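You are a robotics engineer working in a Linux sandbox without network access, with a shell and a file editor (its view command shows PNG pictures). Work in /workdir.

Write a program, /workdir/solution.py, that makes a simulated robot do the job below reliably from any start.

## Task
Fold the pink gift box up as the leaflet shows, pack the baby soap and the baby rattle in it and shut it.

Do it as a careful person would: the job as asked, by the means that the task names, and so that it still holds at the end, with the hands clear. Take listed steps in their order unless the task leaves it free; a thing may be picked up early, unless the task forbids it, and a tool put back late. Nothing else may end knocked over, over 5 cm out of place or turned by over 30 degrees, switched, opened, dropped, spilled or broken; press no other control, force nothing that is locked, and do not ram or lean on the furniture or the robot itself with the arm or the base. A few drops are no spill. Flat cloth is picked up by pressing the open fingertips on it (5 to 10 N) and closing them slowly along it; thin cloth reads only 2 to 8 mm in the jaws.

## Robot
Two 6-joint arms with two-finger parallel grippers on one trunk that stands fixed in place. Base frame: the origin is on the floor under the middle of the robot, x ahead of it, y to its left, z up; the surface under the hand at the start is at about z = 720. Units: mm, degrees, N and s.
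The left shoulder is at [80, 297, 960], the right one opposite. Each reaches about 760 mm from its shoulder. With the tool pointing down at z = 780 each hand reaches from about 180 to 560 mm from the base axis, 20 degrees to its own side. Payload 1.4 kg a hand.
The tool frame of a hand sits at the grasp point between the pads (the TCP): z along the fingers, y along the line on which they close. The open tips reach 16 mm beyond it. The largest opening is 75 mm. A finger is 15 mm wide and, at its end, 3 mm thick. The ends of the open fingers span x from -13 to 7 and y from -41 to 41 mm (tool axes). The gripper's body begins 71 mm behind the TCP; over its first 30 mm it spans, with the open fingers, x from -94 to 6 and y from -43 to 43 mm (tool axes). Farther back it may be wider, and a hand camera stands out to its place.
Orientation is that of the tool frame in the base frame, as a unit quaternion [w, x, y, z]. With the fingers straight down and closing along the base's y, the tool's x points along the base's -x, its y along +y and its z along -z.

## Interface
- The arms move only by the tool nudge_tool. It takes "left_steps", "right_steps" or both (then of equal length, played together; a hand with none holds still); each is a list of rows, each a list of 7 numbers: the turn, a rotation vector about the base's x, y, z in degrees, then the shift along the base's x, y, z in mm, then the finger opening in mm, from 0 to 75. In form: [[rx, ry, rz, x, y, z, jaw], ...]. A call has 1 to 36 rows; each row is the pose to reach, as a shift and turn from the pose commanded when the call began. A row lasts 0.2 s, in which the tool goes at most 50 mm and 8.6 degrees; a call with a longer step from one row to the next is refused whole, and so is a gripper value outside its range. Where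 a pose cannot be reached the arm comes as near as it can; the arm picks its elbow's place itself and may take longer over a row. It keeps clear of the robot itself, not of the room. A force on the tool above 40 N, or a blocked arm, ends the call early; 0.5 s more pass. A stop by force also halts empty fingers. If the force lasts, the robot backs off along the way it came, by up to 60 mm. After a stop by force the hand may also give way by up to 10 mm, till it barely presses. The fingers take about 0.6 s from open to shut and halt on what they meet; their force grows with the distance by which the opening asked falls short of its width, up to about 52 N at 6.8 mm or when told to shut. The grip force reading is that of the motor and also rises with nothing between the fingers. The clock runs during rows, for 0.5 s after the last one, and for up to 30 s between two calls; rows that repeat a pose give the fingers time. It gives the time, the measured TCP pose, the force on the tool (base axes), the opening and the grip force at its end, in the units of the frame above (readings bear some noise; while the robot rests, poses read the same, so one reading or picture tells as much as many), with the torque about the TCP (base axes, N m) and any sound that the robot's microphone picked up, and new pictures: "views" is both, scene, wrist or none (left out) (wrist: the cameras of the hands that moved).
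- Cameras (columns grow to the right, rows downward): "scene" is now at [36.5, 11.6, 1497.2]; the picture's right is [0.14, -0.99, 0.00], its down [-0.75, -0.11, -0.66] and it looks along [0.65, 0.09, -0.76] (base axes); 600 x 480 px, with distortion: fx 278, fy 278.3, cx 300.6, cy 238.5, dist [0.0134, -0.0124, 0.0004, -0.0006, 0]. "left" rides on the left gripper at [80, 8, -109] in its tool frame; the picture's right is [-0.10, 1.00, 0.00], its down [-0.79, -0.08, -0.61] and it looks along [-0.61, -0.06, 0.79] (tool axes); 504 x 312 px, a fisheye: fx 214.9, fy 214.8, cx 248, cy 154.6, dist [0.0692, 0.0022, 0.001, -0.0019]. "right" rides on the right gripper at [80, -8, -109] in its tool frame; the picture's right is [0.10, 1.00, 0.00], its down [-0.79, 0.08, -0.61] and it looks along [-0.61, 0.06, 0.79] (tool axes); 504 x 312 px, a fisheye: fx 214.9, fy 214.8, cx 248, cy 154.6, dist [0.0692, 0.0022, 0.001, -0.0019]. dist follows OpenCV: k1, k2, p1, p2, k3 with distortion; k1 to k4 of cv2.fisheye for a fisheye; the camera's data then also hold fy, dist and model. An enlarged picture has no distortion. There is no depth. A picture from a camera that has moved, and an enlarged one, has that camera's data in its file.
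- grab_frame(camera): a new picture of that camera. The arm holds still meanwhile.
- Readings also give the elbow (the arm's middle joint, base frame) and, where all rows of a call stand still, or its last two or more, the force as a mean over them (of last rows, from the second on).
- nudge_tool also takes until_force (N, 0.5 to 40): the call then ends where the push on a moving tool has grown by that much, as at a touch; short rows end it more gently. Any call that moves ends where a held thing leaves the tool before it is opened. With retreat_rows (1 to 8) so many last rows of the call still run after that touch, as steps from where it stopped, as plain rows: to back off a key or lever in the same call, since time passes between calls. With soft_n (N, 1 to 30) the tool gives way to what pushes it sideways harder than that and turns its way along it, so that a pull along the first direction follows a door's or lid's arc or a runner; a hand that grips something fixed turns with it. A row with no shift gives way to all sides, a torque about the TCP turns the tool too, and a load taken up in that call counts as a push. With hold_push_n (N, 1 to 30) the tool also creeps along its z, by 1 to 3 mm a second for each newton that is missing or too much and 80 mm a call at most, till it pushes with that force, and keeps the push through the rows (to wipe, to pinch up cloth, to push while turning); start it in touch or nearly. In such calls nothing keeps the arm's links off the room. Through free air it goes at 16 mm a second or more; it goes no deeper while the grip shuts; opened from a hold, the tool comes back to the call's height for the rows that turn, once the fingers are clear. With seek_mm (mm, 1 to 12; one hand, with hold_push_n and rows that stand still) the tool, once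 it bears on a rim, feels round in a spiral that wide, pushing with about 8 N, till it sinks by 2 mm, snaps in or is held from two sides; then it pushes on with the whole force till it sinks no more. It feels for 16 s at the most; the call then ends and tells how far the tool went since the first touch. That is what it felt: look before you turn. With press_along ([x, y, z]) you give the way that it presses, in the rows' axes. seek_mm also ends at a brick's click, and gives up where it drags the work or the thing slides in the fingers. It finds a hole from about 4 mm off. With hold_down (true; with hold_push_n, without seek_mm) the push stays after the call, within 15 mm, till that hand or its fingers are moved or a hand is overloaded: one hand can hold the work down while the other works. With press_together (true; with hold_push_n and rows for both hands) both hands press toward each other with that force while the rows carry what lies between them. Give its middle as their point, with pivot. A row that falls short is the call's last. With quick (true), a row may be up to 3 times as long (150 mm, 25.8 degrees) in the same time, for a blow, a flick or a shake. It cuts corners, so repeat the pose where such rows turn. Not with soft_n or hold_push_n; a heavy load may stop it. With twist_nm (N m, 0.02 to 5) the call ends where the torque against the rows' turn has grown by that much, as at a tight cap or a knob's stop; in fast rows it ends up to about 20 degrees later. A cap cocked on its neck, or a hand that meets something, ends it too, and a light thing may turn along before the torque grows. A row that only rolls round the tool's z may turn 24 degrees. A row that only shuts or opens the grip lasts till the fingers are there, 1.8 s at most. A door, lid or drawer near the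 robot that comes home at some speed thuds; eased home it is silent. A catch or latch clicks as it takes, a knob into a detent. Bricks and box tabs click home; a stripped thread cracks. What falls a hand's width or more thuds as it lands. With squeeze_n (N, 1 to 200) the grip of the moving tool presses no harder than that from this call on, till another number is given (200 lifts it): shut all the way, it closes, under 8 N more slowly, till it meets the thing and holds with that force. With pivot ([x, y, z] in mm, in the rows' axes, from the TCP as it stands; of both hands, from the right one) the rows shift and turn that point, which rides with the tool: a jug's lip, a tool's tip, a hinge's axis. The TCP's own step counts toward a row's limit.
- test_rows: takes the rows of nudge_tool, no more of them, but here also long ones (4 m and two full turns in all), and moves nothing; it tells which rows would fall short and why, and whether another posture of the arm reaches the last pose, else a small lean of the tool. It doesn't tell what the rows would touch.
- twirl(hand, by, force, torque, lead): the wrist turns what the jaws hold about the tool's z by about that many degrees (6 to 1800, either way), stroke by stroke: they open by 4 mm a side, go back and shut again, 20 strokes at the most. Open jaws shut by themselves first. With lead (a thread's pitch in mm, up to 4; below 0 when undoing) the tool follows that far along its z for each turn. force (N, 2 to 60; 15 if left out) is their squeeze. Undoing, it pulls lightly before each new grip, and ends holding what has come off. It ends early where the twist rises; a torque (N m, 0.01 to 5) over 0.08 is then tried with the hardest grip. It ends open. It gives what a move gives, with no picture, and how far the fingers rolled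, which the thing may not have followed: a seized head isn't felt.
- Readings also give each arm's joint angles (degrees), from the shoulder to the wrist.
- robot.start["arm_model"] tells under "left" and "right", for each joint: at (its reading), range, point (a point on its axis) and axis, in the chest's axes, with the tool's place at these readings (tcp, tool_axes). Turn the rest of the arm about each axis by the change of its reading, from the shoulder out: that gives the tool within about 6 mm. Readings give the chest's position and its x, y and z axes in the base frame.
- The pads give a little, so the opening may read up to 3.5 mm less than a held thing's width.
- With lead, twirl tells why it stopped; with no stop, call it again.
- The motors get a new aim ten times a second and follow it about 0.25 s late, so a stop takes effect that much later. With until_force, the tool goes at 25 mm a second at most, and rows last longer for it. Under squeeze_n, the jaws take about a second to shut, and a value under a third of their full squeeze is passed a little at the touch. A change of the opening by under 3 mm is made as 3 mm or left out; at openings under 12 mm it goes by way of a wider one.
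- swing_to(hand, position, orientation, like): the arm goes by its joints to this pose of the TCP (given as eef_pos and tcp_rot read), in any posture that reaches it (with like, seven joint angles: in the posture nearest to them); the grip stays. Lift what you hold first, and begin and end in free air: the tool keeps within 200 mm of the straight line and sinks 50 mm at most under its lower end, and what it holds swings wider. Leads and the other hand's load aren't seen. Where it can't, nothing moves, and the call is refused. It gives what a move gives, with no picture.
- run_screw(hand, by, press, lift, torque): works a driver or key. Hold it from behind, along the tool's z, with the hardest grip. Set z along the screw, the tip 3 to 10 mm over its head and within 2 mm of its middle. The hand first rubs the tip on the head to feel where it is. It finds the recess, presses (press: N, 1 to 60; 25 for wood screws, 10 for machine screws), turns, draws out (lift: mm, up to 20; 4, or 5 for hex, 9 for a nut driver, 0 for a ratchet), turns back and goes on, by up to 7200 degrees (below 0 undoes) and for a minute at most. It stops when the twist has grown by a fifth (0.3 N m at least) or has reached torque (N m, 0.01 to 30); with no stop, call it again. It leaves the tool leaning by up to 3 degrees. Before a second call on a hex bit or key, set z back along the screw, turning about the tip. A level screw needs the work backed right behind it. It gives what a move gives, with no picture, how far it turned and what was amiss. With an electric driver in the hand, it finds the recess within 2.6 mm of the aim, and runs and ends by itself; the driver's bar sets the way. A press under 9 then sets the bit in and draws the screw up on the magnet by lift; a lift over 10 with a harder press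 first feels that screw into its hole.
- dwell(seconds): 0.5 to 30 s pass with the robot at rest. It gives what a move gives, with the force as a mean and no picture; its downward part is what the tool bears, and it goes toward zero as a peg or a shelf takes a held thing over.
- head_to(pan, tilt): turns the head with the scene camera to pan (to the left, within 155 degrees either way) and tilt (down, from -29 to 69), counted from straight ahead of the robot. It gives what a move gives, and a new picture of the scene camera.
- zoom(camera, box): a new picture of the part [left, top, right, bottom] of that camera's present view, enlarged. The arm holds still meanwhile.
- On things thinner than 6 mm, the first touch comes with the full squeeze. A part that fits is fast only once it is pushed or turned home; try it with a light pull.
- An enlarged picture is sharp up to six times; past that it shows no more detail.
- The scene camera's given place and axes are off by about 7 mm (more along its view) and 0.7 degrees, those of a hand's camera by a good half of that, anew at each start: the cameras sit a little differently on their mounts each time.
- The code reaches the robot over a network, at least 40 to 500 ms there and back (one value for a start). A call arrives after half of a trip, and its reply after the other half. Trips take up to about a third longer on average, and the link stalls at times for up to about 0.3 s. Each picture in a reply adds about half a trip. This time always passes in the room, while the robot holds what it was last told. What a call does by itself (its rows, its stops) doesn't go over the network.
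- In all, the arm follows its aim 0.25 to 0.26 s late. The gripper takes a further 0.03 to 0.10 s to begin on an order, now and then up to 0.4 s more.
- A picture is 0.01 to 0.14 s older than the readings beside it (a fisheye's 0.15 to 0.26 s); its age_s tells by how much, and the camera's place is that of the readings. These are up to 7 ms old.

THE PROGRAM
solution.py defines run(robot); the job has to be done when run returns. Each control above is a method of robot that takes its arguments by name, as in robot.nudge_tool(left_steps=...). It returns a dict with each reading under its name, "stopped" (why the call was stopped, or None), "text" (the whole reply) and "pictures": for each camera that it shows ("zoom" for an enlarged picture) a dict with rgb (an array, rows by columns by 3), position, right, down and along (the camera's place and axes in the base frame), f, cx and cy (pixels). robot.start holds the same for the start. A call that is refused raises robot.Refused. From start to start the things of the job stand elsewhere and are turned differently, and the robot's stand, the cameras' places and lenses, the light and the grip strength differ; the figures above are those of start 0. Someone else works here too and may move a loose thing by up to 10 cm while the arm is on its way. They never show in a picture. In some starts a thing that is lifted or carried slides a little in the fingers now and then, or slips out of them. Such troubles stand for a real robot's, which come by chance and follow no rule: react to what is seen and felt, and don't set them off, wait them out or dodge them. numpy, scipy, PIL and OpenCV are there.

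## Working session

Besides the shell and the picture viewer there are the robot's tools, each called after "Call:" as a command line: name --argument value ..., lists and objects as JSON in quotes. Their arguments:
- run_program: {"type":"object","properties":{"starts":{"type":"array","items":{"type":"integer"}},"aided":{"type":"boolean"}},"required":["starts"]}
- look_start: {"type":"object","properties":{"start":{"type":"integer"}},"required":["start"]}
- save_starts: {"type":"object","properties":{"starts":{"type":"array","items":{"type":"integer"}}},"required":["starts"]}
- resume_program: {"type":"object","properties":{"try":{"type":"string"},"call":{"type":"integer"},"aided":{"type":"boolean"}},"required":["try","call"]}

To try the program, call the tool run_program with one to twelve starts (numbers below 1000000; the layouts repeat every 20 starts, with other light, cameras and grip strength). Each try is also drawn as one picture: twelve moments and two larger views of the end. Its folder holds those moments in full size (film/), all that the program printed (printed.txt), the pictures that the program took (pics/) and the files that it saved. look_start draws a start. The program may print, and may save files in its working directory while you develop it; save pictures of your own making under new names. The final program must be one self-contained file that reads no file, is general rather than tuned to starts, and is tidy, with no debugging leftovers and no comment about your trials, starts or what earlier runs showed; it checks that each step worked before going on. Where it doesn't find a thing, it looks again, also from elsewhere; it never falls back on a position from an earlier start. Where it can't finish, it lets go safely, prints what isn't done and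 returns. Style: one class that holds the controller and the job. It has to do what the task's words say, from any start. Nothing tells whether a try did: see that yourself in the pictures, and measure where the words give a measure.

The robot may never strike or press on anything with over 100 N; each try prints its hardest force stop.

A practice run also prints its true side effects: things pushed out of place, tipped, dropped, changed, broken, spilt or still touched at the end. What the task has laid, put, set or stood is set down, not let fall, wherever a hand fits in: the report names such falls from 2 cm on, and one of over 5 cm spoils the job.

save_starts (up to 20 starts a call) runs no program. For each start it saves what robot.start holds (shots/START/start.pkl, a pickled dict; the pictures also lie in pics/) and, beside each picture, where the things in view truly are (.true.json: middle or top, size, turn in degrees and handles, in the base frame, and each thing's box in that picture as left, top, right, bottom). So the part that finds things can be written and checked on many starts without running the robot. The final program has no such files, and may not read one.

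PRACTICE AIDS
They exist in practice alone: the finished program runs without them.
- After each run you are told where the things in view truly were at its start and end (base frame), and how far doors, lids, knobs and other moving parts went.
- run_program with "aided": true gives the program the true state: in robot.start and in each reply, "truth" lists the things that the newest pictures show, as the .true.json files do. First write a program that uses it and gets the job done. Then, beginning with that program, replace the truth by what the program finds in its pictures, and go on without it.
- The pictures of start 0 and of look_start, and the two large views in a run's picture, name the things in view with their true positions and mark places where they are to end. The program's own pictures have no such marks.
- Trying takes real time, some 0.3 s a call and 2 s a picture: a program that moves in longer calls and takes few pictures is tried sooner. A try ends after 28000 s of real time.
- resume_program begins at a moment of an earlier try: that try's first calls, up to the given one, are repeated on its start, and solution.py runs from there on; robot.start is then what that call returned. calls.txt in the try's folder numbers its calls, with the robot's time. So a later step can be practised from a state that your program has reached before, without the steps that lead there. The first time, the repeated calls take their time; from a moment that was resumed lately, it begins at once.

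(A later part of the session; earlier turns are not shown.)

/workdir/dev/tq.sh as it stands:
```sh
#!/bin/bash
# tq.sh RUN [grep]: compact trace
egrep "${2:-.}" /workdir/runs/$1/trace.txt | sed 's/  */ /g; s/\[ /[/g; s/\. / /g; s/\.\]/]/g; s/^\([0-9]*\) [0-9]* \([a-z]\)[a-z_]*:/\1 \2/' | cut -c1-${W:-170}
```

```bash
cd /workdir; cat dev/trace.py | head -90; for s in 22 28 32 20; do echo == $s; tail -n 22 runs/059_start$s/trace.txt | sed 's/  */ /g; s/\[ /[/g; s/\. / /g; s/\.\]/]/g' | cut -c1-200 | grep -v swing | tail -n 13; done
```

```text
import sys
SHORT={'right side':'sR','left side':'sL','right front ear':'eFR','left front ear':'eFL','right back ear':'eBR','left back ear':'eBL','right wing':'wR','left wing':'wL'}
def trace(s,r):
    """write a line per move / look to trace.txt"""
    f=open('trace.txt','w'); last={}
    def changes():
        o=[f'{SHORT.get(k,k)}={v:g}' for k,v in r.true.items() if k in PANELS and abs(v-last.get(k,0))>.45]; last.update({k:v for k,v in r.true.items() if k in PANELS and abs(v-last.get(k,0))>.45}); return ' '.join(o)
    def who():
        return [x for x in traceback.extract_stack() if x.filename==__FILE__ and x.name not in('work','go','play','who','swing','look','hover','wait','run','job','wrapped','rise','looked','tag','together','set_jaw','park','tr','ft','lg')][-1:]
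    def tag(): w=who(); return f'{w[0].name}:{w[0].lineno}' if w else ''
    def wrapf(name):
        old=getattr(s,name)
        def wrapped(*a,**k):
            try: return old(*a,**k)
            finally:
                if s.place is not None and 'calibrate' not in tag() and not(name=='wait' and a[0]<1):
                    hs=[p[0] for p in a] if name=='play' else []
                    print(r.n,int(s.reply['time_s']),tag(),*[f"{h.name[0]} {s.fingertip(h,1).round().astype(int)}{s.fingertip(h,-1).round().astype(int)} j{s.opening(h):.0f} g{s.reply[h.name+'_finger_force']:.0f} F{np.round(np.array(s.reply[h.name+'_ft_force'])@turn(z=s.place[2])).astype(int)}" for h in hs],r.true.get('place'),r.true.get('tilt') or '',changes(),s.reply.get('heard') or '',file=f,flush=True)
        setattr(s,name,wrapped)
    wrapf('play'); wrapf('wait')
    oldl=s.look; oldt=s.track; sh=[]
    def tr(*a): v=oldt(*a); sh.append(int(v)); return v
    s.track=tr
    def looked(*a,**k):
        sh.clear(); un=dict(s.unsure)
        try: return oldl(*a,**k)
        finally:
            print(r.n,'LOOK',tag(),sh,'err',wrap(s.place-r.true['place']) if 'place' in r.true else s.place,' '.join(f'{SHORT.get(n,n)}={s.angles[n]:.0f}({r.true.get(n,np.nan):.0f})' for n in PANELS if n in un or abs(s.angles[n]-r.true.get(n,s.angles[n]))>4),changes(),file=f,flush=True)
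    s.look=looked
    oldf=s.find_thing
    def ft(cam,th,*a):
        v=oldf(cam,th,*a); t=r.true.get(th.name[5:])
        e=wrap(th.place-[*laid_at(np.array([0,17.5 if 'soap' in th.name else 27]),(t[0],t[1],t[3]),0)[:2],t[3]]) if v and t is not None else ''
        print(r.n,'FIND',tag(),th.name,cam.hand.name if cam.hand else 'scene',v,th.place,'err',e,'true',t,file=f,flush=True); return v
    s.find_thing=ft
    oldp=s.plan_carry
    def lg(th,goals):
        v=oldp(th,goals); print(r.n,'PLAN',th.name,v and (v.width,v.grip.p,turn_of(v.grip.R@DOWN.T),np.array(v.goal),v.lift),file=f,flush=True); return v
    s.plan_carry=lg
    oldg=s.let_go
    def gone():
        e=sys.exc_info(); print(r.n,'TROUBLE',repr(e[1]),[f'{x.name}:{x.lineno}' for x in traceback.extract_tb(e[2])][1:],file=f,flush=True); print('   at call',r.n); oldg()
    s.let_go=gone
    s.__dict__['_f']=lambda:f
== 22
879 1446 tuck_flap:1482 l [2 -66 90][2 -64 95] j4 g0 F[-1 -2 2] r [0 -5 97][-1 60 59] j74 g0 F[2 4 6] [382 33 177] flap=76.2 
880 1448 tuck_flap:1482 l [3 -57 83][3 -54 88] j4 g0 F[0 -3 4] r [0 -5 96][0 60 59] j74 g0 F[2 5 9] [382 33 177] flap=92.3 
881 1449 tuck_flap:1482 l [7 -48 74][7 -45 79] j4 g0 F[-1 -3 2] r [0 -6 96][0 60 59] j74 g0 F[2 8 13] [382 33 177] flap=111.9 
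882 1451 tuck_flap:1486 l [5 -49 63][5 -46 68] j4 g0 F[4 -1 2] r [0 -10 90][1 59 58] j74 g0 F[2 8 18] [382 33 177] lid=64.7 flap=113.8 
883 1452 tuck_flap:1486 l [3 -49 55][3 -47 60] j4 g0 F[4 -1 2] r [0 -13 81][0 58 57] j74 g0 F[2 6 18] [382 33 177] lid=70.9 flap=116 
884 1454 tuck_flap:1487 l [-3 -99 95][-3 -97 100] j4 g0 F[1 2 -1] r [-2 -13 79][-1 59 57] j74 g0 F[1 3 12] [382 33 177] back=89.6 eBL=89.6 lid=74 flap=98.6 
887 LOOK shut:1619 [1] err [1.6 5.9 0.2] inner=98(93) flap=96(98) back=88.7 lid=75.1 flap=97.5
888 1457 press_lid:1493 r [-1 -18 56][-1 58 55] j74 g0 F[4 4 11] [382 33 177] back=90.1 lid=89.7 flap=90.5 
889 1460 press_lid:1494 r [-1 -15 121][0 61 121] j75 g0 F[1 0 -2] [382 33 177] back=87.4 lid=88.9 
890 1463 shut:1623 l [109 -411 206][105 -335 207] j75 g0 F[-4 0 1] [382 33 177] 
891 1467 shut:1624 r [73 424 205][71 500 206] j75 g0 F[-4 1 1] [382 33 177] 
892 1477 shut:1625 [382 33 177] 
895 LOOK shut:1626 [1] err [1.4 5.9 0.2] inner=98(93) 
== 28
856 1463 tuck_flap:1482 l [2 -67 91][2 -64 96] j4 g0 F[-1 -2 3] r [0 -6 96][-1 60 59] j75 g0 F[-2 1 6] [378 40 178] flap=75.3 lid=60 
857 1465 tuck_flap:1482 l [2 -58 83][3 -55 87] j4 g0 F[0 -2 2] r [0 -6 96][0 60 59] j75 g0 F[-3 1 10] [378 40 178] flap=91.8 
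858 1466 tuck_flap:1482 l [5 -50 75][5 -48 79] j4 g0 F[-1 -3 3] r [1 -7 96][1 60 59] j75 g0 F[-3 5 14] [378 40 178] flap=110.3 lid=60.8 
859 1467 tuck_flap:1486 l [5 -49 62][5 -47 66] j4 g0 F[3 -3 2] r [-1 -9 90][0 60 58] j75 g0 F[3 10 19] [378 40 178] flap=113.4 lid=64.7 
860 1469 tuck_flap:1486 l [3 -48 56][4 -46 61] j4 g0 F[3 -2 2] r [-1 -13 82][0 59 58] j75 g0 F[3 8 20] [378 40 178] flap=117.8 lid=70.5 
861 1471 tuck_flap:1487 l [-2 -100 95][-2 -98 99] j4 g0 F[1 0 -2] r [-2 -14 79][-1 59 57] j75 g0 F[2 3 10] [378 40 178] flap=99.5 lid=73.2 
864 LOOK shut:1619 [1] err [1.7 -0.5 -0 ] flap=96(100) 
865 1474 press_lid:1493 r [-2 -17 55][-1 59 55] j75 g0 F[3 3 11] [378 40 178] flap=90.8 lid=89.5 sL=89.2 
866 1477 press_lid:1494 r [-2 -17 122][-2 59 123] j75 g0 F[2 1 -1] [378 40 178] flap=89.4 lid=90 eBL=89.4 back=87.4 eBR=89.4 
867 1480 shut:1623 l [102 -409 202][100 -333 204] j75 g0 F[-2 -1 0] [378 40 178] 
868 1484 shut:1624 r [75 425 205][73 501 206] j75 g0 F[-4 1 1] [378 40 178] 
869 1494 shut:1625 [378 40 178] 
872 LOOK shut:1626 [1] err [1.7 -0.3 -0.1] 
== 32
912 1578 tuck_flap:1482 l [2 -67 91][2 -65 95] j4 g0 F[-1 -2 3] r [0 -6 96][-1 60 59] j75 g0 F[1 3 5] [375 40 179] flap=74.7 
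913 1580 tuck_flap:1482 l [3 -59 83][3 -56 87] j4 g0 F[1 -2 2] r [1 -6 97][0 60 59] j75 g0 F[4 6 9] [375 40 179] lid=60.2 flap=90 
914 1582 tuck_flap:1482 l [6 -50 75][5 -47 80] j4 g0 F[0 -3 2] r [2 -6 96][1 60 58] j75 g0 F[3 8 13] [375 40 179] flap=109.5 
915 1583 tuck_flap:1486 l [3 -50 64][3 -48 69] j4 g0 F[3 -1 2] r [1 -10 90][1 59 59] j75 g0 F[3 9 18] [375 40 179] lid=64.6 flap=112.9 
916 1584 tuck_flap:1486 l [3 -50 56][3 -48 61] j4 g0 F[4 -3 3] r [1 -13 82][1 59 58] j75 g0 F[2 7 20] [375 40 179] lid=70.6 flap=114.4 
917 1586 tuck_flap:1487 l [-2 -97 95][-2 -95 100] j4 g0 F[0 2 -2] r [-1 -14 78][0 59 57] j75 g0 F[1 2 10] [375 40 179] lid=73.3 flap=99.5 
920 LOOK shut:1619 [1] err [1.9 -0.1 0.7] flap=97(99) 
921 1590 press_lid:1493 r [-1 -17 55][0 59 55] j75 g0 F[3 3 11] [375 40 179] lid=89.7 flap=90.5 
922 1593 press_lid:1494 r [-1 -15 122][-1 61 123] j75 g0 F[1 0 -2] [375 40 179] lid=90.7 back=87.5 flap=88.8 eBL=89.5 eBR=89.4 
923 1596 shut:1623 l [84 -413 203][84 -337 204] j75 g0 F[1 1 -2] [375 40 179] 
924 1599 shut:1624 r [84 421 205][85 497 206] j75 g0 F[-3 1 0] [375 40 179] 
925 1610 shut:1625 [375 40 179] 
928 LOOK shut:1626 [1] err [1.8 0.2 0.6] 
== 20
831 1454 tuck_flap:1482 l [2 -66 91][2 -63 95] j4 g0 F[-1 -2 3] r [-1 -5 96][-2 61 58] j75 g0 F[3 4 5] [381 41 -179] flap=74.3 
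832 1455 tuck_flap:1482 l [2 -57 83][2 -55 88] j4 g0 F[-1 -3 2] r [0 -5 96][-1 61 58] j75 g0 F[4 5 8] [381 41 -179] flap=91 lid=60 
833 1457 tuck_flap:1482 l [6 -48 76][6 -46 80] j4 g0 F[0 -4 2] r [0 -6 96][-1 61 59] j75 g0 F[2 7 12] [381 41 -179] flap=110.5 
834 1459 tuck_flap:1486 l [4 -50 64][4 -48 68] j4 g0 F[3 -1 2] r [-1 -9 89][-1 61 58] j75 g0 F[4 8 19] [381 41 -179] flap=111.7 lid=65.2 
835 1460 tuck_flap:1486 l [4 -50 55][4 -48 60] j4 g0 F[5 -1 2] r [-1 -12 81][-1 60 58] j75 g0 F[3 6 20] [381 41 -179] flap=113.5 lid=71.2 
836 1462 tuck_flap:1487 l [-2 -99 95][-2 -96 100] j4 g0 F[1 0 -3] r [-2 -13 78][-2 60 57] j75 g0 F[3 3 11] [382 41 -179] flap=99.4 lid=73.5 
839 LOOK shut:1619 [1] err [0.6 -2.6 -0.1] top=82(89) inner=98(90) flap=98(99) eBL=85(90) 
840 1466 press_lid:1493 r [-2 -16 55][-2 60 56] j75 g0 F[5 3 12] [382 41 -179] flap=87.4 lid=92.4 eBR=89.5 back=87.8 eBL=89.5 
841 1469 press_lid:1494 r [-2 -15 120][-2 62 121] j75 g0 F[1 0 -2] [382 41 -179] 
842 1472 shut:1623 l [82 -416 204][83 -340 205] j75 g0 F[1 1 -2] [382 41 -179] 
843 1475 shut:1624 r [97 419 204][100 495 204] j75 g0 F[-3 2 1] [382 41 -179] 
844 1486 shut:1625 [382 41 -179] 
847 LOOK shut:1626 [1] err [0.4 -0.4 -0.2] top=82(89) inner=98(90) eBL=85(90) 
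```

```bash
cd /workdir; ls runs/059_start22 runs/059_start22/film; for s in 25 26 30; do echo == $s; tail -n 8 runs/059_start$s/trace.txt | sed 's/  */ /g; s/\[ /[/g; s/\. / /g; s/\.\]/]/g' | cut -c1-200 | egrep "press_lid|LOOK"; done; tail -n 12 runs/059_start20/calls.txt | cut -c1-300
```

```text
runs/059_start22:
calls.txt
film
film.png
pics
printed.txt
rec.pkl
solution.py
trace.txt

runs/059_start22/film:
00_0s.png
01_65s.png
02_109s.png
03_212s.png
04_408s.png
05_562s.png
06_773s.png
07_965s.png
08_1015s.png
09_1323s.png
10_1409s.png
11_1480s.png
== 25
778 LOOK shut:1619 [1] err [-0.7 -2 -0.1] lid=74(79) flap=93(94) 
779 1656 press_lid:1493 r [-1 -17 54][-1 58 55] j74 g0 F[4 3 11] [382 44 177] flap=87.4 lid=92.4 wL=94.9 wR=92.9 back=87.6 
780 1659 press_lid:1494 r [-2 -16 120][-1 60 121] j74 g0 F[0 1 -2] [382 44 177] 
786 LOOK shut:1626 [1] err [-0.7 -1.9 -0.2] 
== 26
854 LOOK shut:1619 [1] err [0.8 -1 -0.7] top=82(90) inner=98(90) flap=97(99) 
855 1612 press_lid:1493 r [-1 -15 54][0 61 56] j75 g0 F[3 3 11] [373 40 -179] eBL=89.5 back=88.4 lid=92.5 eBR=89.5 flap=87.4 
856 1615 press_lid:1494 r [-3 -13 121][-2 63 122] j75 g0 F[1 -1 -1] [373 40 -179] 
862 LOOK shut:1626 [1] err [0.7 -0.8 -0.8] top=82(90) inner=98(90) 
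== 30
853 LOOK shut:1619 [1] err [-1.4 -1 0.4] top=82(88) inner=98(91) lid=74(78) flap=82(95) eBL=85(89) flap=94.7 lid=78.3 back=86.6
854 1529 press_lid:1493 r [0 -15 54][0 61 55] j75 g0 F[4 3 11] [377 42 -180] flap=86.7 wL=93.8 lid=93.1 back=87.7 
855 1532 press_lid:1494 r [-2 -15 120][-3 61 122] j75 g0 F[0 0 -3] [377 41 -180] 
861 LOOK shut:1626 [1] err [-1.3 -0.4 0.4] top=82(88) inner=98(91) eBL=85(90) 
836 1462.8 s nudge_tool
837 1463.9 s dwell
838 1464.0 s zoom
839 1464.3 s grab_frame
840 1466.5 s nudge_tool
841 1469.2 s nudge_tool
842 1472.5 s nudge_tool
843 1475.8 s nudge_tool
844 1486.4 s dwell
845 1487.6 s dwell
846 1487.7 s grab_frame
847 1488.5 s zoom
```

```bash
cd /workdir; python3 -c "
from PIL import Image
a=Image.open('runs/059_start22/film.png'); b=Image.open('runs/059_start20/film.png'); print(a.size)
W,H=a.size
a=a.crop((0,int(H*0.55),W,H)); b=b.crop((0,int(H*0.55),W,H))
o=Image.new('RGB',(W,a.size[1]*2)); o.paste(a,(0,0)); o.paste(b,(0,a.size[1])); o.save('/tmp/o.png')
"; ls runs/059_start22/pics | tail -5;  ls runs/059_start20/pics | tail -5
```

```text
(1280, 1000)
949_left.png
956_scene.json
956_scene.png
957_zoom.json
957_zoom.png
901_left.png
908_scene.json
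908_scene.png
909_zoom.json
909_zoom.png
```

View /tmp/o.png

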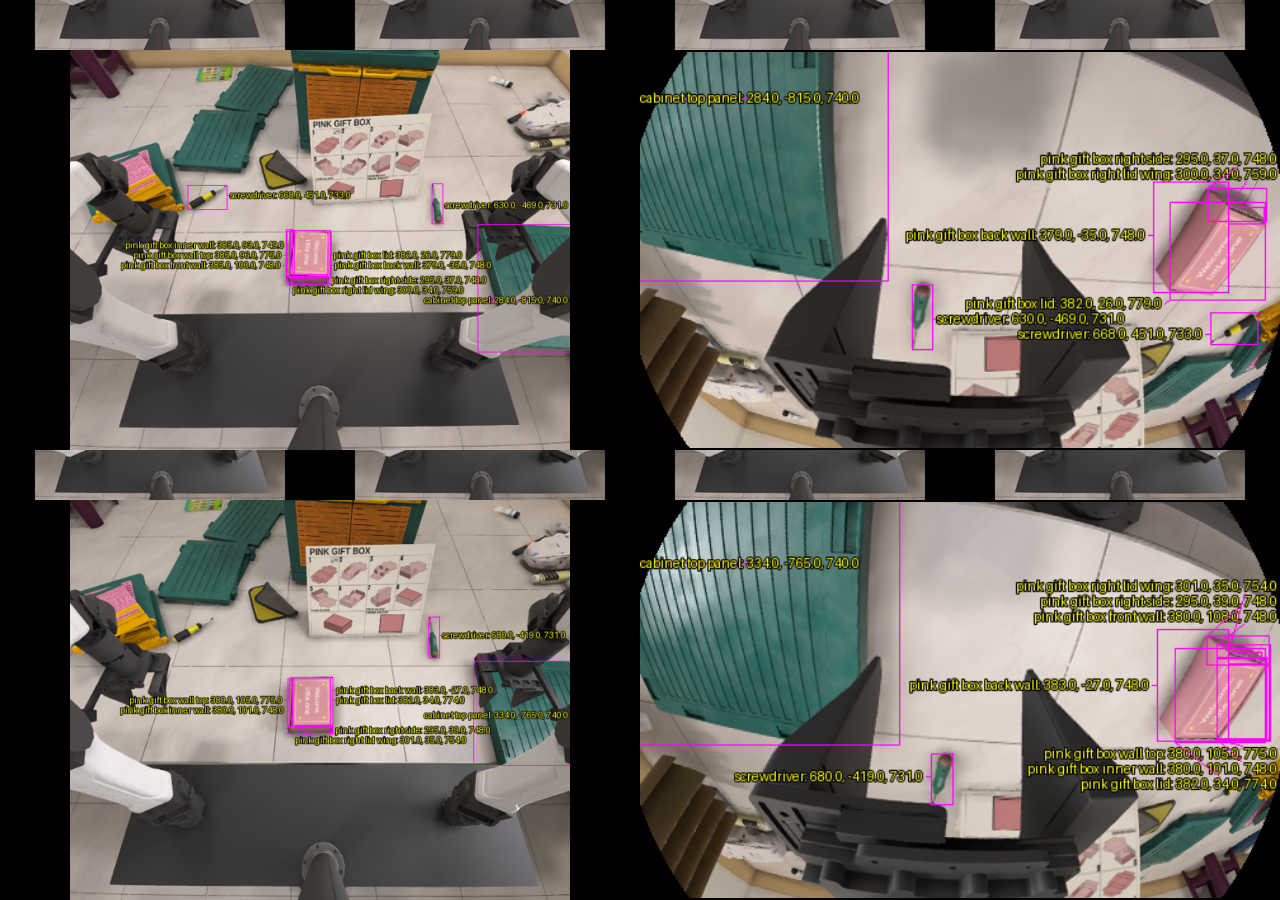

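```bash
cd /workdir; for s in 20 22 23 25 26 27 28 30 32 36 38; do echo -n "$s: "; grep "LOOK fold_ear:" runs/059_start$s/trace.txt | grep -oP "e[BF][RL]=-?\d+\(-?\d+\)" | tr '\n' ' '; echo; done; W=200 dev/tq.sh 059_start38 "fold_ear|fork_ear|pinch_ear|reach_down" | head -40
```

```text
20: eBR=18(18) eBR=82(80) eBR=86(85) eBL=80(79) eBL=85(84) eFR=19(18) eFR=80(80) eFR=88(88) eFL=80(81) eFL=84(84) eFL=88(88) 
22: eBR=17(16) eBR=83(80) eBR=84(86) eBR=93(91) eBL=81(80) eBL=85(83) eBL=89(87) eFR=19(18) eFR=80(80) eFR=86(86) eFL=81(81) eFL=84(84) eFL=87(88) 
23: eBR=16(15) eBR=83(82) eBR=89(87) eBL=80(79) eBL=84(83) eBL=89(88) eFR=14(13) eFR=81(80) eFR=88(88) eFL=81(81) eFL=85(85) eFL=89(89) 
25: eBR=22(21) eBR=84(82) eBR=90(88) eBL=81(80) eBL=86(84) eFR=23(22) eFR=87(83) eFR=87(83) eFL=80(80) eFR=87(83) eFL=85(85) 
26: eBR=24(24) eBR=83(82) eBR=88(88) eBL=81(80) eBL=85(84) eBL=89(88) eFR=22(22) eFR=82(82) eFR=89(89) eFL=81(82) eFL=85(85) eFL=89(89) 
27: eBR=24(24) eBR=84(82) eBR=80(80) eBR=93(91) eBL=81(81) eBL=85(84) eBL=88(87) eFR=24(25) eFR=82(82) eFR=89(88) eFL=82(82) eFL=85(85) 
28: eBR=26(23) eBR=87(82) eBR=87(82) eBL=80(79) eBR=87(82) eBL=84(83) eBR=87(82) eBL=88(87) eFR=23(23) eBR=87(82) eFR=86(82) eBR=87(82) eBR=87(82) eFL=79(79) eBR=87(82) eFL=83(83) eBR=87(82) eFL=87(88) 
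30: eBR=13(13) eBR=84(79) eBR=87(86) eBL=80(79) eBL=85(84) eFR=15(14) eFR=80(79) eFR=87(87) eFL=79(80) eFL=84(84) eFL=89(89) 
32: eBR=17(16) eBR=83(82) eBR=89(88) eBL=80(79) eBL=85(84) eBL=88(87) eFR=16(16) eFR=80(79) eFR=87(87) eFL=81(81) eFL=85(85) 
36: eBR=20(20) eBR=82(82) eBR=90(89) eBL=80(80) eBL=85(84) eBL=89(89) eFR=17(17) eFR=81(81) eFR=88(88) eFL=80(80) eFL=85(85) eFL=90(90) 
38: eBR=14(14) eBR=87(82) eBR=87(82) eBL=82(80) eBR=87(82) eBL=85(84) eFR=20(19) eBR=87(82) eFR=85(80) eBR=87(82) eFR=89(90) eBR=87(82) eBR=87(82) eFL=81(81) eBR=87(82) eFL=85(85) 
346 LOOK fold_ears:1541 [1] err [1.1 1.2 -0.3] 
354 r1059 r [138 104 88][93 104 88] j44 g0 F[0 0 0] [378 44 179] 
357 LOOK reach_down:1059 [1] err [1 1.3 -0.2] 
358 r1061 r [139 103 36][94 103 35] j44 g0 F[0 0 0] [378 44 179] 
359 f1082 r [93 109 34][80 110 34] j12 g0 F[4 3 1] [378 44 179] sR=90.5 eBR=-6.2 
360 f1083 r [66 105 31][59 101 31] j7 g0 F[-2 -3 -2] [378 44 179] sR=91.6 eBR=26.7 
361 f1085 r [83 112 32][57 103 32] j26 g0 F[-2 -4 -1] [378 44 179] eBR=13.5 
362 f1110 r [80 108 87][55 100 87] j26 g0 F[0 1 -2] [378 44 179] 
365 LOOK fold_ear:1111 [1] err [1.2 1.1 -0.3] sR=92(92) eBR=14(14) 
366 r1059 r [61 88 88][98 113 88] j44 g0 F[-3 -3 0] [378 44 179] 
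369 LOOK reach_down:1059 [1] err [1.2 1 -0.3] 
370 r1061 r [62 90 32][101 114 33] j44 g0 F[-1 0 1] [378 44 179] 
371 f1082 r [59 89 33][77 101 33] j20 g0 F[4 2 1] [378 44 179] eBR=19.5 
372 f1083 r [50 59 31][49 66 31] j5 g0 F[-5 -3 -1] [379 44 179] sR=87.6 eBR=91.7 
373 f1085 r [52 58 30][54 86 30] j26 g0 F[-4 -4 -1] [379 44 179] eBR=81.7 
374 f1110 r [45 53 86][48 80 86] j26 g0 F[0 1 -1] [379 44 179] 
377 LOOK fold_ear:1111 [1] err [1 0.4 0.1] sR=88(88) eBR=87(82) 
378 r1059 r [-80 106 90][-126 107 90] j44 g0 F[9 5 0] [379 44 179] 
381 LOOK reach_down:1059 [1] err [0.8 0.6 0.2] eBR=87(82) 
382 r1061 r [-80 107 35][-125 107 35] j44 g0 F[0 1 2] [379 44 179] 
383 f1082 r [-82 112 29][-92 112 29] j9 g0 F[-4 -2 -1] [379 44 179] eBL=-2.9 sL=89.7 
385 f1083 r [-40 55 30][-40 62 30] j5 g0 F[-6 -4 -1] [378 42 178] eBL=96.6 sL=87.7 
386 f1085 r [-39 54 30][-41 81 30] j26 g0 F[-6 -4 -1] [378 42 178] eBL=80 
387 f1110 r [-41 54 83][-44 82 84] j26 g0 F[1 -1 -2] [378 42 178] 
390 LOOK fold_ear:1111 [1] err [0.8 1.2 0.5] eBR=87(82) sL=88(88) eBL=82(80) 
391 r1059 r [-103 28 90][-55 87 90] j75 g0 F[8 5 -1] [378 42 178] 
394 LOOK reach_down:1059 [1] err [1 1.1 0.5] eBR=87(82) 
395 r1061 r [-102 29 35][-52 87 36] j75 g0 F[-1 0 1] [378 42 178] 
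396 p1097 r [-90 33 32][-73 38 32] j17 g1 F[7 5 1] [378 42 178] 1 back=-1.1 eBL=156.4 sL=89.5 front=1.3 
397 p1098 r [-106 29 35][-53 84 35] j75 g0 F[7 4 1] [378 42 178] back=-0.2 eBL=83.8 sL=87.1 front=0 
398 f1110 r [-107 28 83][-56 84 83] j75 g0 F[1 0 -3] [378 42 178] 
401 LOOK fold_ear:1111 [1] err [1 1.1 0.4] eBR=87(82) sL=87(87) eBL=85(84) 
402 f1546 r [78 427 204][77 504 205] j75 g0 F[-4 1 1] [378 42 178] 
403 f1547 l [-3 -97 85][-3 -91 88] j5 g0 F[0 0 -1] [378 42 178] 
404 f1548 l [97 -410 203][93 -334 203] j75 g0 F[-2 -1 1] [378 42 178] 
406 LOOK fold_ears:1541 [1] err [1.1 1 0.4] eBR=87(82) 
413 r1059 l [97 -103 85][142 -102 86] j44 g0 F[1 0 2] [378 42 178] 
416 LOOK reach_down:1059 [1] err [0.7 1.1 0.5] eBR=87(82) 
417 r1061 l [99 -103 31][144 -103 32] j44 g0 F[-1 -1 4] [378 42 178] sR=86.4 
418 f1082 l [88 -109 32][97 -109 32] j8 g0 F[3 -2 1] [378 42 178] sR=88.3 eFR=-9 
```

```bash
cd /workdir; for s in 20 23 32; do echo == $s; a=$(grep -n "roll_over" runs/059_start$s/trace.txt | head -1 | cut -d: -f1); sed -n "$((a+4)),$((a+25))p" runs/059_start$s/trace.txt | sed 's/  */ /g; s/\[ /[/g; s/\. / /g; s/\.\]/]/g; s/^\([0-9]*\) [0-9]* \([a-z]\)[a-z_]*:/\1 \2/' | cut -c1-170; done; grep -n "def press_tabs" runs/059_start20/solution.py
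```

```text
== 20
518 r1159 l [-35 -66 24][-35 -36 24] j29 g5 F[2 -2 7] [376 43 179] inner=47.8 top=97.7 
520 r1160 l [-36 -67 24][-36 -44 24] j22 g4 F[0 -2 9] [376 43 179] inner=59.3 
521 r1161 l [-37 -67 24][-37 -44 24] j22 g5 F[-4 2 -1] [376 43 179] 
522 r1162 l [-36 -66 24][-36 -46 24] j19 g38 F[-4 1 0] [376 43 179] eFR=89.6 inner=69.6 top=91.2 front=89.9 eFL=89.6 
523 r1163 l [-36 -67 24][-36 -50 25] j16 g44 F[-3 1 20] [376 43 179] inner=82.8 top=83.1 front=89 
524 p1177 r [-2 71 96][3 73 96] j4 g0 F[0 -2 -2] [376 43 179] inner=86.1 top=80.8 
525 p1178 r [65 26 109][69 43 95] j21 g0 F[-4 -2 -2] [376 43 179] inner=88.5 top=79.2 
526 p1179 r [51 -44 26][55 -27 12] j21 g0 F[2 3 2] [376 43 179] inner=90.3 top=78.1 
527 p1180 r [49 -52 15][52 -36 1] j20 g0 F[2 16 33] [376 43 179] inner=96 top=74.3 front=89.9 
528 p1181 l [-37 -68 24][-37 -55 24] j12 g47 F[1 -2 1] [376 44 179] inner=103.4 top=70 
528 TROUBLE RuntimeError('stopped in row 6 (right hand): the force on the tool passed its limit at 42 N (the readings are from after the stop); the commanded pose is now 
529 l1644 l [-38 -76 22][-37 -49 23] j26 g0 F[-4 2 -1] [376 44 179] inner=108.5 
530 l1646 l [-35 -78 59][-35 -50 60] j26 g0 F[1 0 -3] [376 44 179] 
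531 l1647 l [-38 -77 110][-38 -50 111] j26 g0 F[0 1 -1] [376 44 179] 
532 l1644 r [44 -63 27][49 -36 3] j35 g0 F[3 5 6] [377 48 178] top=69.5 eBR=85 
533 l1646 r [58 -32 43][63 -4 21] j35 g0 F[-3 -2 -3] [374 46 179] 
534 l1647 r [56 -33 122][60 -6 99] j35 g0 F[0 0 -2] [374 46 179] 
536 l1650 l [90 -413 203][88 -337 203] j75 g0 F[-3 -1 1] [374 46 179] 
538 l1650 r [79 422 204][79 499 204] j75 g0 F[-1 0 -3] [374 46 179] 
541 LOOK front_is_locked:1551 [1] err [0.8 -2.1 -0.7] front=89(90) top=66(70) inner=113(108) 
542 h928 r [13 24 80][17 26 80] j3 g0 F[5 2 1] [374 46 179] 
545 LOOK hold:928 [1] err [0.8 -2.2 -0.7] top=66(70) inner=113(108) 
== 23
475 r1159 l [-37 -66 23][-37 -36 23] j29 g3 F[0 0 6] [381 41 179] inner=49.8 
477 r1160 l [-37 -65 23][-37 -45 23] j19 g36 F[-1 -4 7] [381 41 179] inner=71.3 eFR=89.7 top=89.7 eFL=89.7 
478 r1161 l [-37 -66 23][-37 -42 24] j22 g2 F[-4 2 -2] [381 41 179] inner=66 top=91.5 front=89.4 
479 r1162 l [-38 -65 24][-38 -46 24] j18 g38 F[-3 0 0] [381 41 179] inner=76.8 top=86.3 
480 r1163 l [-38 -66 24][-38 -49 25] j16 g37 F[-3 0 21] [381 41 179] inner=86.5 top=80.6 
481 p1177 r [0 70 95][6 72 95] j5 g0 F[1 0 -2] [381 41 179] inner=94.9 top=75.1 sR=90.6 eBR=85.9 
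482 p1178 r [67 26 105][71 42 93] j19 g0 F[-4 -1 -1] [381 41 179] inner=98.7 top=72.9 
483 p1179 r [54 -43 24][57 -28 12] j19 g0 F[3 3 2] [381 41 179] inner=102 top=71.2 front=89.9 
484 p1180 r [52 -60 11][55 -45 -2] j19 g0 F[2 13 30] [381 41 179] inner=109.1 
485 p1181 l [-38 -67 23][-38 -57 23] j9 g41 F[3 0 1] [381 41 179] 
486 p1182 l [-37 -76 24][-37 -51 24] j24 g0 F[1 0 -1] [381 41 179] inner=108.3 top=71.9 
487 p1183 l [-37 -76 71][-37 -51 71] j24 g0 F[0 0 -2] [381 41 179] 
488 p1184 l [-12 -98 34][-13 -79 70] j39 g0 F[3 1 2] [381 41 179] 
489 p1186 r [51 -61 12][54 -45 -2] j20 g0 F[2 11 31] [381 42 179] inner=109.3 top=70.8 
490 p1187 l [-10 -66 16][-10 -48 54] j41 g11 F[2 -9 21] [381 42 179] inner=108 top=72 
491 p1188 r [49 -63 16][52 -47 3] j19 g0 F[0 15 29] [381 42 179] inner=103.7 top=75.9 
492 p1189 l [-10 -66 15][-10 -47 54] j42 g15 F[1 -9 28] [381 42 179] inner=99.6 top=79.5 
493 p1192 l [-9 -65 15][-10 -47 53] j41 g30 F[1 -11 30] [381 42 179] inner=98.7 top=80.5 click, click
494 p1193 l [-11 -69 1][-10 -44 49] j53 g1 F[0 0 1] r [49 -60 14][52 -45 2] j19 g0 F[1 4 7] [381 42 179] 
494 TROUBLE RuntimeError('stopped in row 5 (left hand): the force on the tool passed its limit at 40 N (the readings are from after the stop); the commanded pose is now t
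495 l1644 l [-12 -71 1][-12 -42 63] j67 g0 F[0 1 0] [381 42 178] inner=99.4 top=79.9 
496 l1646 l [-11 -105 11][-10 -75 72] j67 g0 F[0 0 -2] [381 42 178] inner=100 top=79.3 
== 32
549 r1159 l [-36 -65 23][-36 -34 23] j30 g2 F[0 0 6] [380 39 -179] inner=55 top=91.7 
551 r1160 l [-36 -67 22][-36 -44 22] j21 g10 F[3 -4 6] [380 39 -179] inner=62.5 top=96.2 front=89.8 eFL=89.6 eFR=89.6 sL=90 
552 r1161 l [-37 -66 22][-37 -44 22] j21 g10 F[-3 2 -3] [380 39 -179] 
553 r1162 l [-37 -65 22][-37 -46 22] j19 g34 F[-4 0 0] [380 39 -179] inner=75.8 top=87 
554 r1163 l [-36 -66 23][-36 -50 23] j14 g48 F[0 -1 19] [380 39 -179] inner=94.7 top=75.1 
555 p1177 r [0 73 96][5 74 96] j4 g0 F[1 -1 -3] [380 39 -179] inner=100.7 top=71.7 
556 p1178 r [65 26 109][69 43 95] j21 g0 F[-4 -1 -3] [381 38 -179] 1 inner=105.7 top=74.6 lid=-0.8 back=-1.5 sL=89 
557 p1179 r [54 -44 27][57 -27 13] j21 g0 F[3 3 2] [381 38 -179] 1 
558 p1180 r [52 -58 14][55 -42 1] j20 g0 F[2 14 32] [380 39 -179] top=74.1 lid=-0 back=0 
559 p1181 l [-37 -66 21][-37 -57 21] j9 g44 F[-2 2 1] [380 39 -179] 
560 p1182 l [-38 -76 21][-38 -51 21] j24 g0 F[-3 1 -2] [380 40 -179] inner=103.9 top=75.7 
561 p1183 l [-39 -76 74][-39 -51 74] j24 g0 F[0 0 -2] [380 40 -179] 
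562 p1184 l [-11 -96 36][-12 -77 71] j39 g0 F[-1 0 1] [380 40 -179] inner=103.4 top=76.2 
563 p1186 r [52 -59 14][55 -42 0] j21 g0 F[2 12 30] [381 40 -179] 
564 p1187 l [-11 -66 15][-11 -48 53] j41 g10 F[4 -9 20] [380 40 -180] inner=100 top=80.4 click, click
565 p1188 r [48 -61 17][51 -46 3] j20 g0 F[-1 4 4] [380 41 180] 1 inner=86.1 top=94 back=-0.9 sL=89.8 
565 TROUBLE RuntimeError('stopped in row 8 (right hand): the force on the tool passed its limit at 40 N (the readings are from after the stop); the commanded pose is now 
566 l1644 l [-12 -69 2][-13 -44 51] j54 g0 F[3 -1 2] [380 42 180] inner=87.7 top=92.6 back=0 
567 l1646 l [-12 -105 17][-12 -79 66] j55 g0 F[0 0 -3] [380 42 180] 
568 l1647 l [-15 -106 92][-14 -80 141] j55 g0 F[1 1 -1] [380 42 -180] 
569 l1644 r [46 -69 23][50 -47 4] j28 g0 F[2 5 5] [381 47 179] inner=120.2 top=59.3 front=90.5 eBL=87 
570 l1646 r [55 -44 50][60 -17 26] j35 g0 F[-2 -3 -2] [376 50 -175] inner=66.2 top=53.4 front=73.1 eFL=88.6 eFR=88.7 
1165:    def press_tabs(self):
```

```bash
cd /workdir; for s in runs/05*_start* runs/049*; do grep -H -E "click|thud" $s/trace.txt 2>/dev/null | sed 's/  */ /g; s/\[ /[/g; s/\. / /g; s/\.\]/]/g; s/runs.//; s/.trace.txt//; s/\[[-0-9 ]*\]//g' | cut -c1-170; done; for s in 25 28 38; do echo == $s; a=$(grep -n "roll_over" runs/059_start$s/trace.txt | head -1 | cut -d: -f1); sed -n "$((a+7)),$((a+24))p" runs/059_start$s/trace.txt | sed 's/  */ /g; s/\[ /[/g; s/\. / /g; s/\.\]/]/g; s/^\([0-9]*\) [0-9]* \([a-z]\)[a-z_]*:/\1 \2/' | cut -c1-150; done
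```

```text
050_start1:549 906 roll_over:1127 l  j9 g25 F  inner=99.3 top=81.1 click, click
050_start11:527 TROUBLE RuntimeError('the tabs have not clicked home') ['fold_front:1510']
050_start11:592 TROUBLE RuntimeError('the tabs have not clicked home') ['fold_front:1510']
050_start11:664 TROUBLE RuntimeError('the tabs have not clicked home') ['fold_front:1510']
050_start11:677 TROUBLE RuntimeError('the tabs have not clicked home') ['fold_front:1510']
050_start11:690 TROUBLE RuntimeError('the tabs have not clicked home') ['fold_front:1510']
050_start13:575 1003 roll_over:1127 l  j9 g25 F  top=80.3 inner=100.1 click, click
050_start14:600 TROUBLE RuntimeError('the tabs have not clicked home') ['fold_front:1510']
050_start14:613 TROUBLE RuntimeError('the tabs have not clicked home') ['fold_front:1510']
050_start14:626 TROUBLE RuntimeError('the tabs have not clicked home') ['fold_front:1510']
050_start14:639 TROUBLE RuntimeError('the tabs have not clicked home') ['fold_front:1510']
050_start14:652 TROUBLE RuntimeError('the tabs have not clicked home') ['fold_front:1510']
050_start16:635 1036 roll_over:1127 l  j9 g19 F  top=80.9 inner=99.5 click, click
050_start17:566 TROUBLE RuntimeError('the tabs have not clicked home') ['fold_front:1510']
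050_start17:653 TROUBLE RuntimeError('the tabs have not clicked home') ['fold_front:1510']
050_start17:718 TROUBLE RuntimeError('the tabs have not clicked home') ['fold_front:1510']
050_start17:783 TROUBLE RuntimeError('the tabs have not clicked home') ['fold_front:1510']
050_start17:855 TROUBLE RuntimeError('the tabs have not clicked home') ['fold_front:1510']
050_start19:595 TROUBLE RuntimeError('the tabs have not clicked home') ['fold_front:1510']
050_start19:608 TROUBLE RuntimeError('the tabs have not clicked home') ['fold_front:1510']
050_start19:621 TROUBLE RuntimeError('the tabs have not clicked home') ['fold_front:1510']
050_start19:634 TROUBLE RuntimeError('the tabs have not clicked home') ['fold_front:1510']
050_start19:647 TROUBLE RuntimeError('the tabs have not clicked home') ['fold_front:1510']
051_start17:569 1009 press_tabs:1157 l  j0 g46 F  inner=99 top=80.1 sR=88.8 sL=88.8 click, click
053_start17:570 1009 press_tabs:1164 l  j34 g16 F r  j12 g0 F  4 inner=90.3 top=90.2 sR=89.2 sL=89.2 back=-2.1 lid=-0.7 click, click
054_start17:583 1062 press_tabs:1159 l  j40 g28 F  inner=97 top=83.1 front=89.5 click, click
056_start17:584 1093 press_tabs:1171 r  j16 g5 F  inner=98.5 top=82 front=89.6 sR=88.8 sL=88.8 click, click
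057_start17:568 1013 press_tabs:1167 l  j40 g29 F  inner=99.6 top=80.8 click, click
059_start20:566 966 press_tabs:1187 l  j41 g10 F  inner=99.4 top=81 click, click
059_start20:572 982 fold_front:1568 r  j75 g0 F  inner=97.8 top=81.3 flap=0.9 sR=88.7 eBR=84.3 back=0.3 eBL=82.9 thud
059_start22:622 993 press_tabs:1189 l  j41 g15 F  top=80.3 inner=99.7 click, click
059_start23:493 848 press_tabs:1192 l  j41 g30 F  inner=98.7 top=80.5 click, click
059_start25:499 1048 press_tabs:1192 l  j40 g27 F  inner=91.9 top=88.4 back=-0.7 sL=89.1 sR=89.1 click, click
059_start25:503 1062 fold_front:1568 r  j75 g0 F  flap=0.9 inner=95.3 top=83.9 back=0.3 eBL=83.4 eBR=87.4 thud
059_start26:579 1071 press_tabs:1187 l  j42 g11 F  top=80.6 inner=99.8 click, click
059_start28:619 1040 press_tabs:1188 r  j20 g0 F  inner=98.3 top=82.1 click, click
059_start30:572 996 press_tabs:1187 l  j41 g9 F  inner=100 top=80.4 click, click
059_start32:564 955 press_tabs:1187 l  j41 g10 F  inner=100 top=80.4 click, click
059_start32:655 1114 press_tabs:1187 l  j41 g11 F  inner=100 top=80.4 click, click
059_start38:514 864 press_tabs:1187 l  j41 g14 F  top=86.5 inner=93.9 click, click
059_start38:553 945 press_tabs:1187 l  j41 g12 F  top=80.3 inner=100.1 click, click
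059_start38:559 961 fold_front:1568 r  j75 g0 F  sR=89.2 back=-0 eBL=82.8 eBR=80.7 flap=1 top=90.1 inner=89.1 thud
049_start13:554 1019 roll_over:1093 l  j9 g29 F  top=81.4 inner=99.1 click, click
049_start19:659 1149 press_tabs:1103 l  j74 g0 F  top=94.6 inner=85.8 click, click
049_start4:615 1063 roll_over:1093 l  j9 g19 F  inner=100 top=80.4 click, click
049_start9:627 1083 press_tabs:1103 l  j74 g0 F  inner=88.9 top=90.3 sR=89.2 sL=89.2 click, click
== 25
485 r1162 l [-37 -63 20][-37 -54 20] j8 g42 F[-5 2 -3] [373 35 -179] inner=122.8 top=56.4 sL=87.7 sR=87.5 
486 r1163 l [-38 -64 19][-38 -54 19] j8 g41 F[-3 4 15] [373 35 -179] inner=121.1 top=58.3 
487 p1177 r [-6 71 100][0 73 100] j5 g0 F[0 -1 -2] [373 35 -179] inner=120.3 top=59.1 back=-0.5 
488 p1178 r [63 22 112][67 39 98] j21 g0 F[-3 -1 -2] [373 35 -179] 
489 p1179 r [54 -47 31][57 -30 17] j21 g0 F[1 3 2] [373 35 -179] 
490 p1180 r [50 -61 16][53 -45 2] j20 g0 F[3 10 28] [372 37 180] back=-0 
491 p1181 l [-37 -67 20][-37 -58 20] j8 g42 F[-1 2 -4] [372 37 180] 
492 p1182 l [-39 -76 23][-39 -51 23] j24 g0 F[-3 2 -2] [372 38 180] inner=119.3 
493 p1183 l [-38 -77 75][-38 -52 75] j24 g0 F[0 0 -2] [372 38 180] 
494 p1184 l [-10 -100 37][-12 -81 73] j39 g0 F[0 1 0] [372 38 180] 
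495 p1186 r [51 -63 17][54 -46 2] j22 g0 F[2 9 28] [372 38 180] inner=120.5 
496 p1187 l [-8 -65 15][-8 -47 53] j41 g11 F[5 -10 21] [372 38 180] inner=119.1 top=60.4 sR=88 
497 p1188 r [49 -65 18][51 -50 4] j19 g0 F[1 16 24] [371 38 179] inner=105.6 top=74.6 front=89.8 eFR=89.6 eFL=89.6 sL=88.6 sR=88.6 eBR=88.1 
498 p1189 l [-8 -66 13][-8 -47 52] j42 g15 F[4 -11 28] [371 38 179] inner=103.1 top=77 
499 p1192 l [-8 -66 13][-9 -47 50] j40 g27 F[4 -10 32] [372 39 179] inner=91.9 top=88.4 back=-0.7 sL=89.1 sR=89.1 click, click
500 p1193 l [-17 -75 23][-16 -54 67] j48 g0 F[1 0 -2] r [48 -66 17][51 -50 4] j19 g0 F[2 9 27] [372 39 179] inner=90.6 top=89.9 back=-0 
501 p1196 l [-15 -112 74][-15 -95 110] j38 g0 F[0 0 -3] [372 39 179] 
502 p1197 r [59 21 113][62 38 99] j21 g0 F[-3 -2 -2] [374 -22 -165] 12 inner=92.2 top=87.1 back=-1.1 
== 28
515 r1162 l [-36 -66 24][-36 -57 24] j8 g38 F[-3 0 -1] [374 40 -179] inner=123.5 top=55.2 sR=87.4 sL=87.6 
516 r1163 l [-37 -67 25][-37 -58 25] j8 g40 F[-1 3 20] [374 40 -179] inner=121.1 top=58.3 
517 p1177 r [-1 71 96][4 72 96] j4 g0 F[1 0 -2] [374 41 -179] inner=120.6 top=58.9 
518 p1178 r [65 25 109][69 42 95] j21 g0 F[-4 0 -1] [374 41 -179] 
519 p1179 r [54 -44 28][57 -27 14] j21 g0 F[3 3 2] [374 41 -179] sR=87.9 
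520 p1180 r [50 -58 14][53 -42 1] j20 g0 F[2 14 30] [374 41 -180] 
521 p1181 l [-38 -68 24][-37 -59 24] j8 g41 F[3 -1 -2] [374 42 -180] inner=120.1 
522 p1182 l [-38 -75 24][-37 -50 24] j24 g0 F[-1 1 -1] [374 42 -180] inner=119.4 
523 p1183 l [-37 -77 71][-37 -52 71] j24 g0 F[0 0 -2] [374 42 -180] 
524 p1184 l [-12 -96 36][-13 -77 72] j39 g0 F[0 0 1] [374 42 -180] 
525 p1186 r [51 -60 15][54 -43 0] j22 g0 F[3 12 30] [374 42 -180] inner=120.5 
526 p1187 l [-10 -67 17][-11 -49 55] j42 g12 F[4 -11 23] [374 42 -180] inner=118 top=61.6 
527 p1188 r [49 -63 15][51 -50 4] j15 g0 F[1 16 25] [373 42 180] inner=108.6 eFR=89.6 top=71.5 front=89.9 sR=88.6 sL=88.6 
528 p1189 l [-10 -66 16][-10 -48 55] j42 g16 F[5 -14 29] [373 42 180] 
529 p1192 l [-11 -67 17][-11 -49 55] j41 g26 F[4 -13 32] [373 42 179] inner=109.7 top=70.3 back=-0.5 
530 p1192 l [-11 -66 18][-11 -49 54] j39 g44 F[4 -15 34] [373 42 179] 1 inner=110.5 top=69.5 
531 p1192 l [-12 -66 18][-12 -49 54] j39 g44 F[4 -14 33] [373 42 179] 1 
532 p1193 l [-15 -76 17][-15 -56 60] j46 g0 F[0 1 -2] r [49 -64 14][51 -50 2] j17 g0 F[3 13 28] [373 43 179] inner=114.6 top=65.3 back=0 
== 38
503 r1162 l [-36 -67 23][-36 -47 24] j19 g40 F[-4 0 0] [380 43 177] eFR=89.6 front=89.7 top=92.1 eFL=89.6 inner=68.6 
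504 r1163 l [-35 -67 25][-35 -49 26] j17 g38 F[-2 2 20] [380 43 177] front=88.8 top=85 inner=80.2 
505 p1177 r [-1 73 94][4 74 94] j4 g0 F[1 -1 -2] [380 43 177] top=83.4 inner=82.6 
506 p1178 r [66 25 108][69 41 95] j20 g0 F[-4 -2 -1] [380 43 177] front=89.6 top=75.8 inner=93.8 
507 p1179 r [55 -42 25][58 -26 12] j20 g0 F[2 2 2] [380 43 177] top=74.5 inner=95.8 
508 p1180 r [51 -57 14][54 -40 0] j20 g0 F[2 15 32] [379 43 177] top=70.5 inner=109.6 
509 p1181 l [-37 -67 23][-37 -58 23] j9 g40 F[-1 1 0] [380 43 177] 
510 p1182 l [-36 -77 23][-35 -52 23] j24 g0 F[0 -1 -3] [380 44 177] top=69.5 inner=108.9 
511 p1183 l [-38 -76 73][-38 -51 73] j24 g0 F[0 -1 -1] [380 44 177] 
512 p1184 l [-11 -96 36][-12 -77 72] j39 g0 F[4 1 2] [380 44 177] 
513 p1186 r [52 -58 15][55 -41 0] j22 g0 F[3 15 32] [380 44 177] 
514 p1187 l [-10 -68 15][-10 -49 53] j41 g14 F[1 -10 21] [380 44 177] top=86.5 inner=93.9 click, click
515 p1188 r [49 -60 16][52 -44 1] j21 g0 F[1 7 9] [379 45 177] back=-0.7 top=95 inner=85.5 
515 TROUBLE RuntimeError('stopped in row 8 (right hand): the force on the tool passed its limit at 40 N (the readings are from after the stop); the co
516 l1644 l [-6 -68 2][-7 -43 51] j54 g0 F[-2 -1 2] [380 45 177] back=-0 
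517 l1646 l [-10 -106 17][-10 -81 66] j54 g0 F[1 0 -2] [380 45 177] 
518 l1647 l [-10 -107 90][-9 -82 139] j54 g0 F[1 1 -2] [380 46 177] 
519 l1644 r [46 -66 23][50 -44 4] j29 g0 F[1 5 4] [380 49 176] front=90.4 top=60.2 inner=119.3 
```

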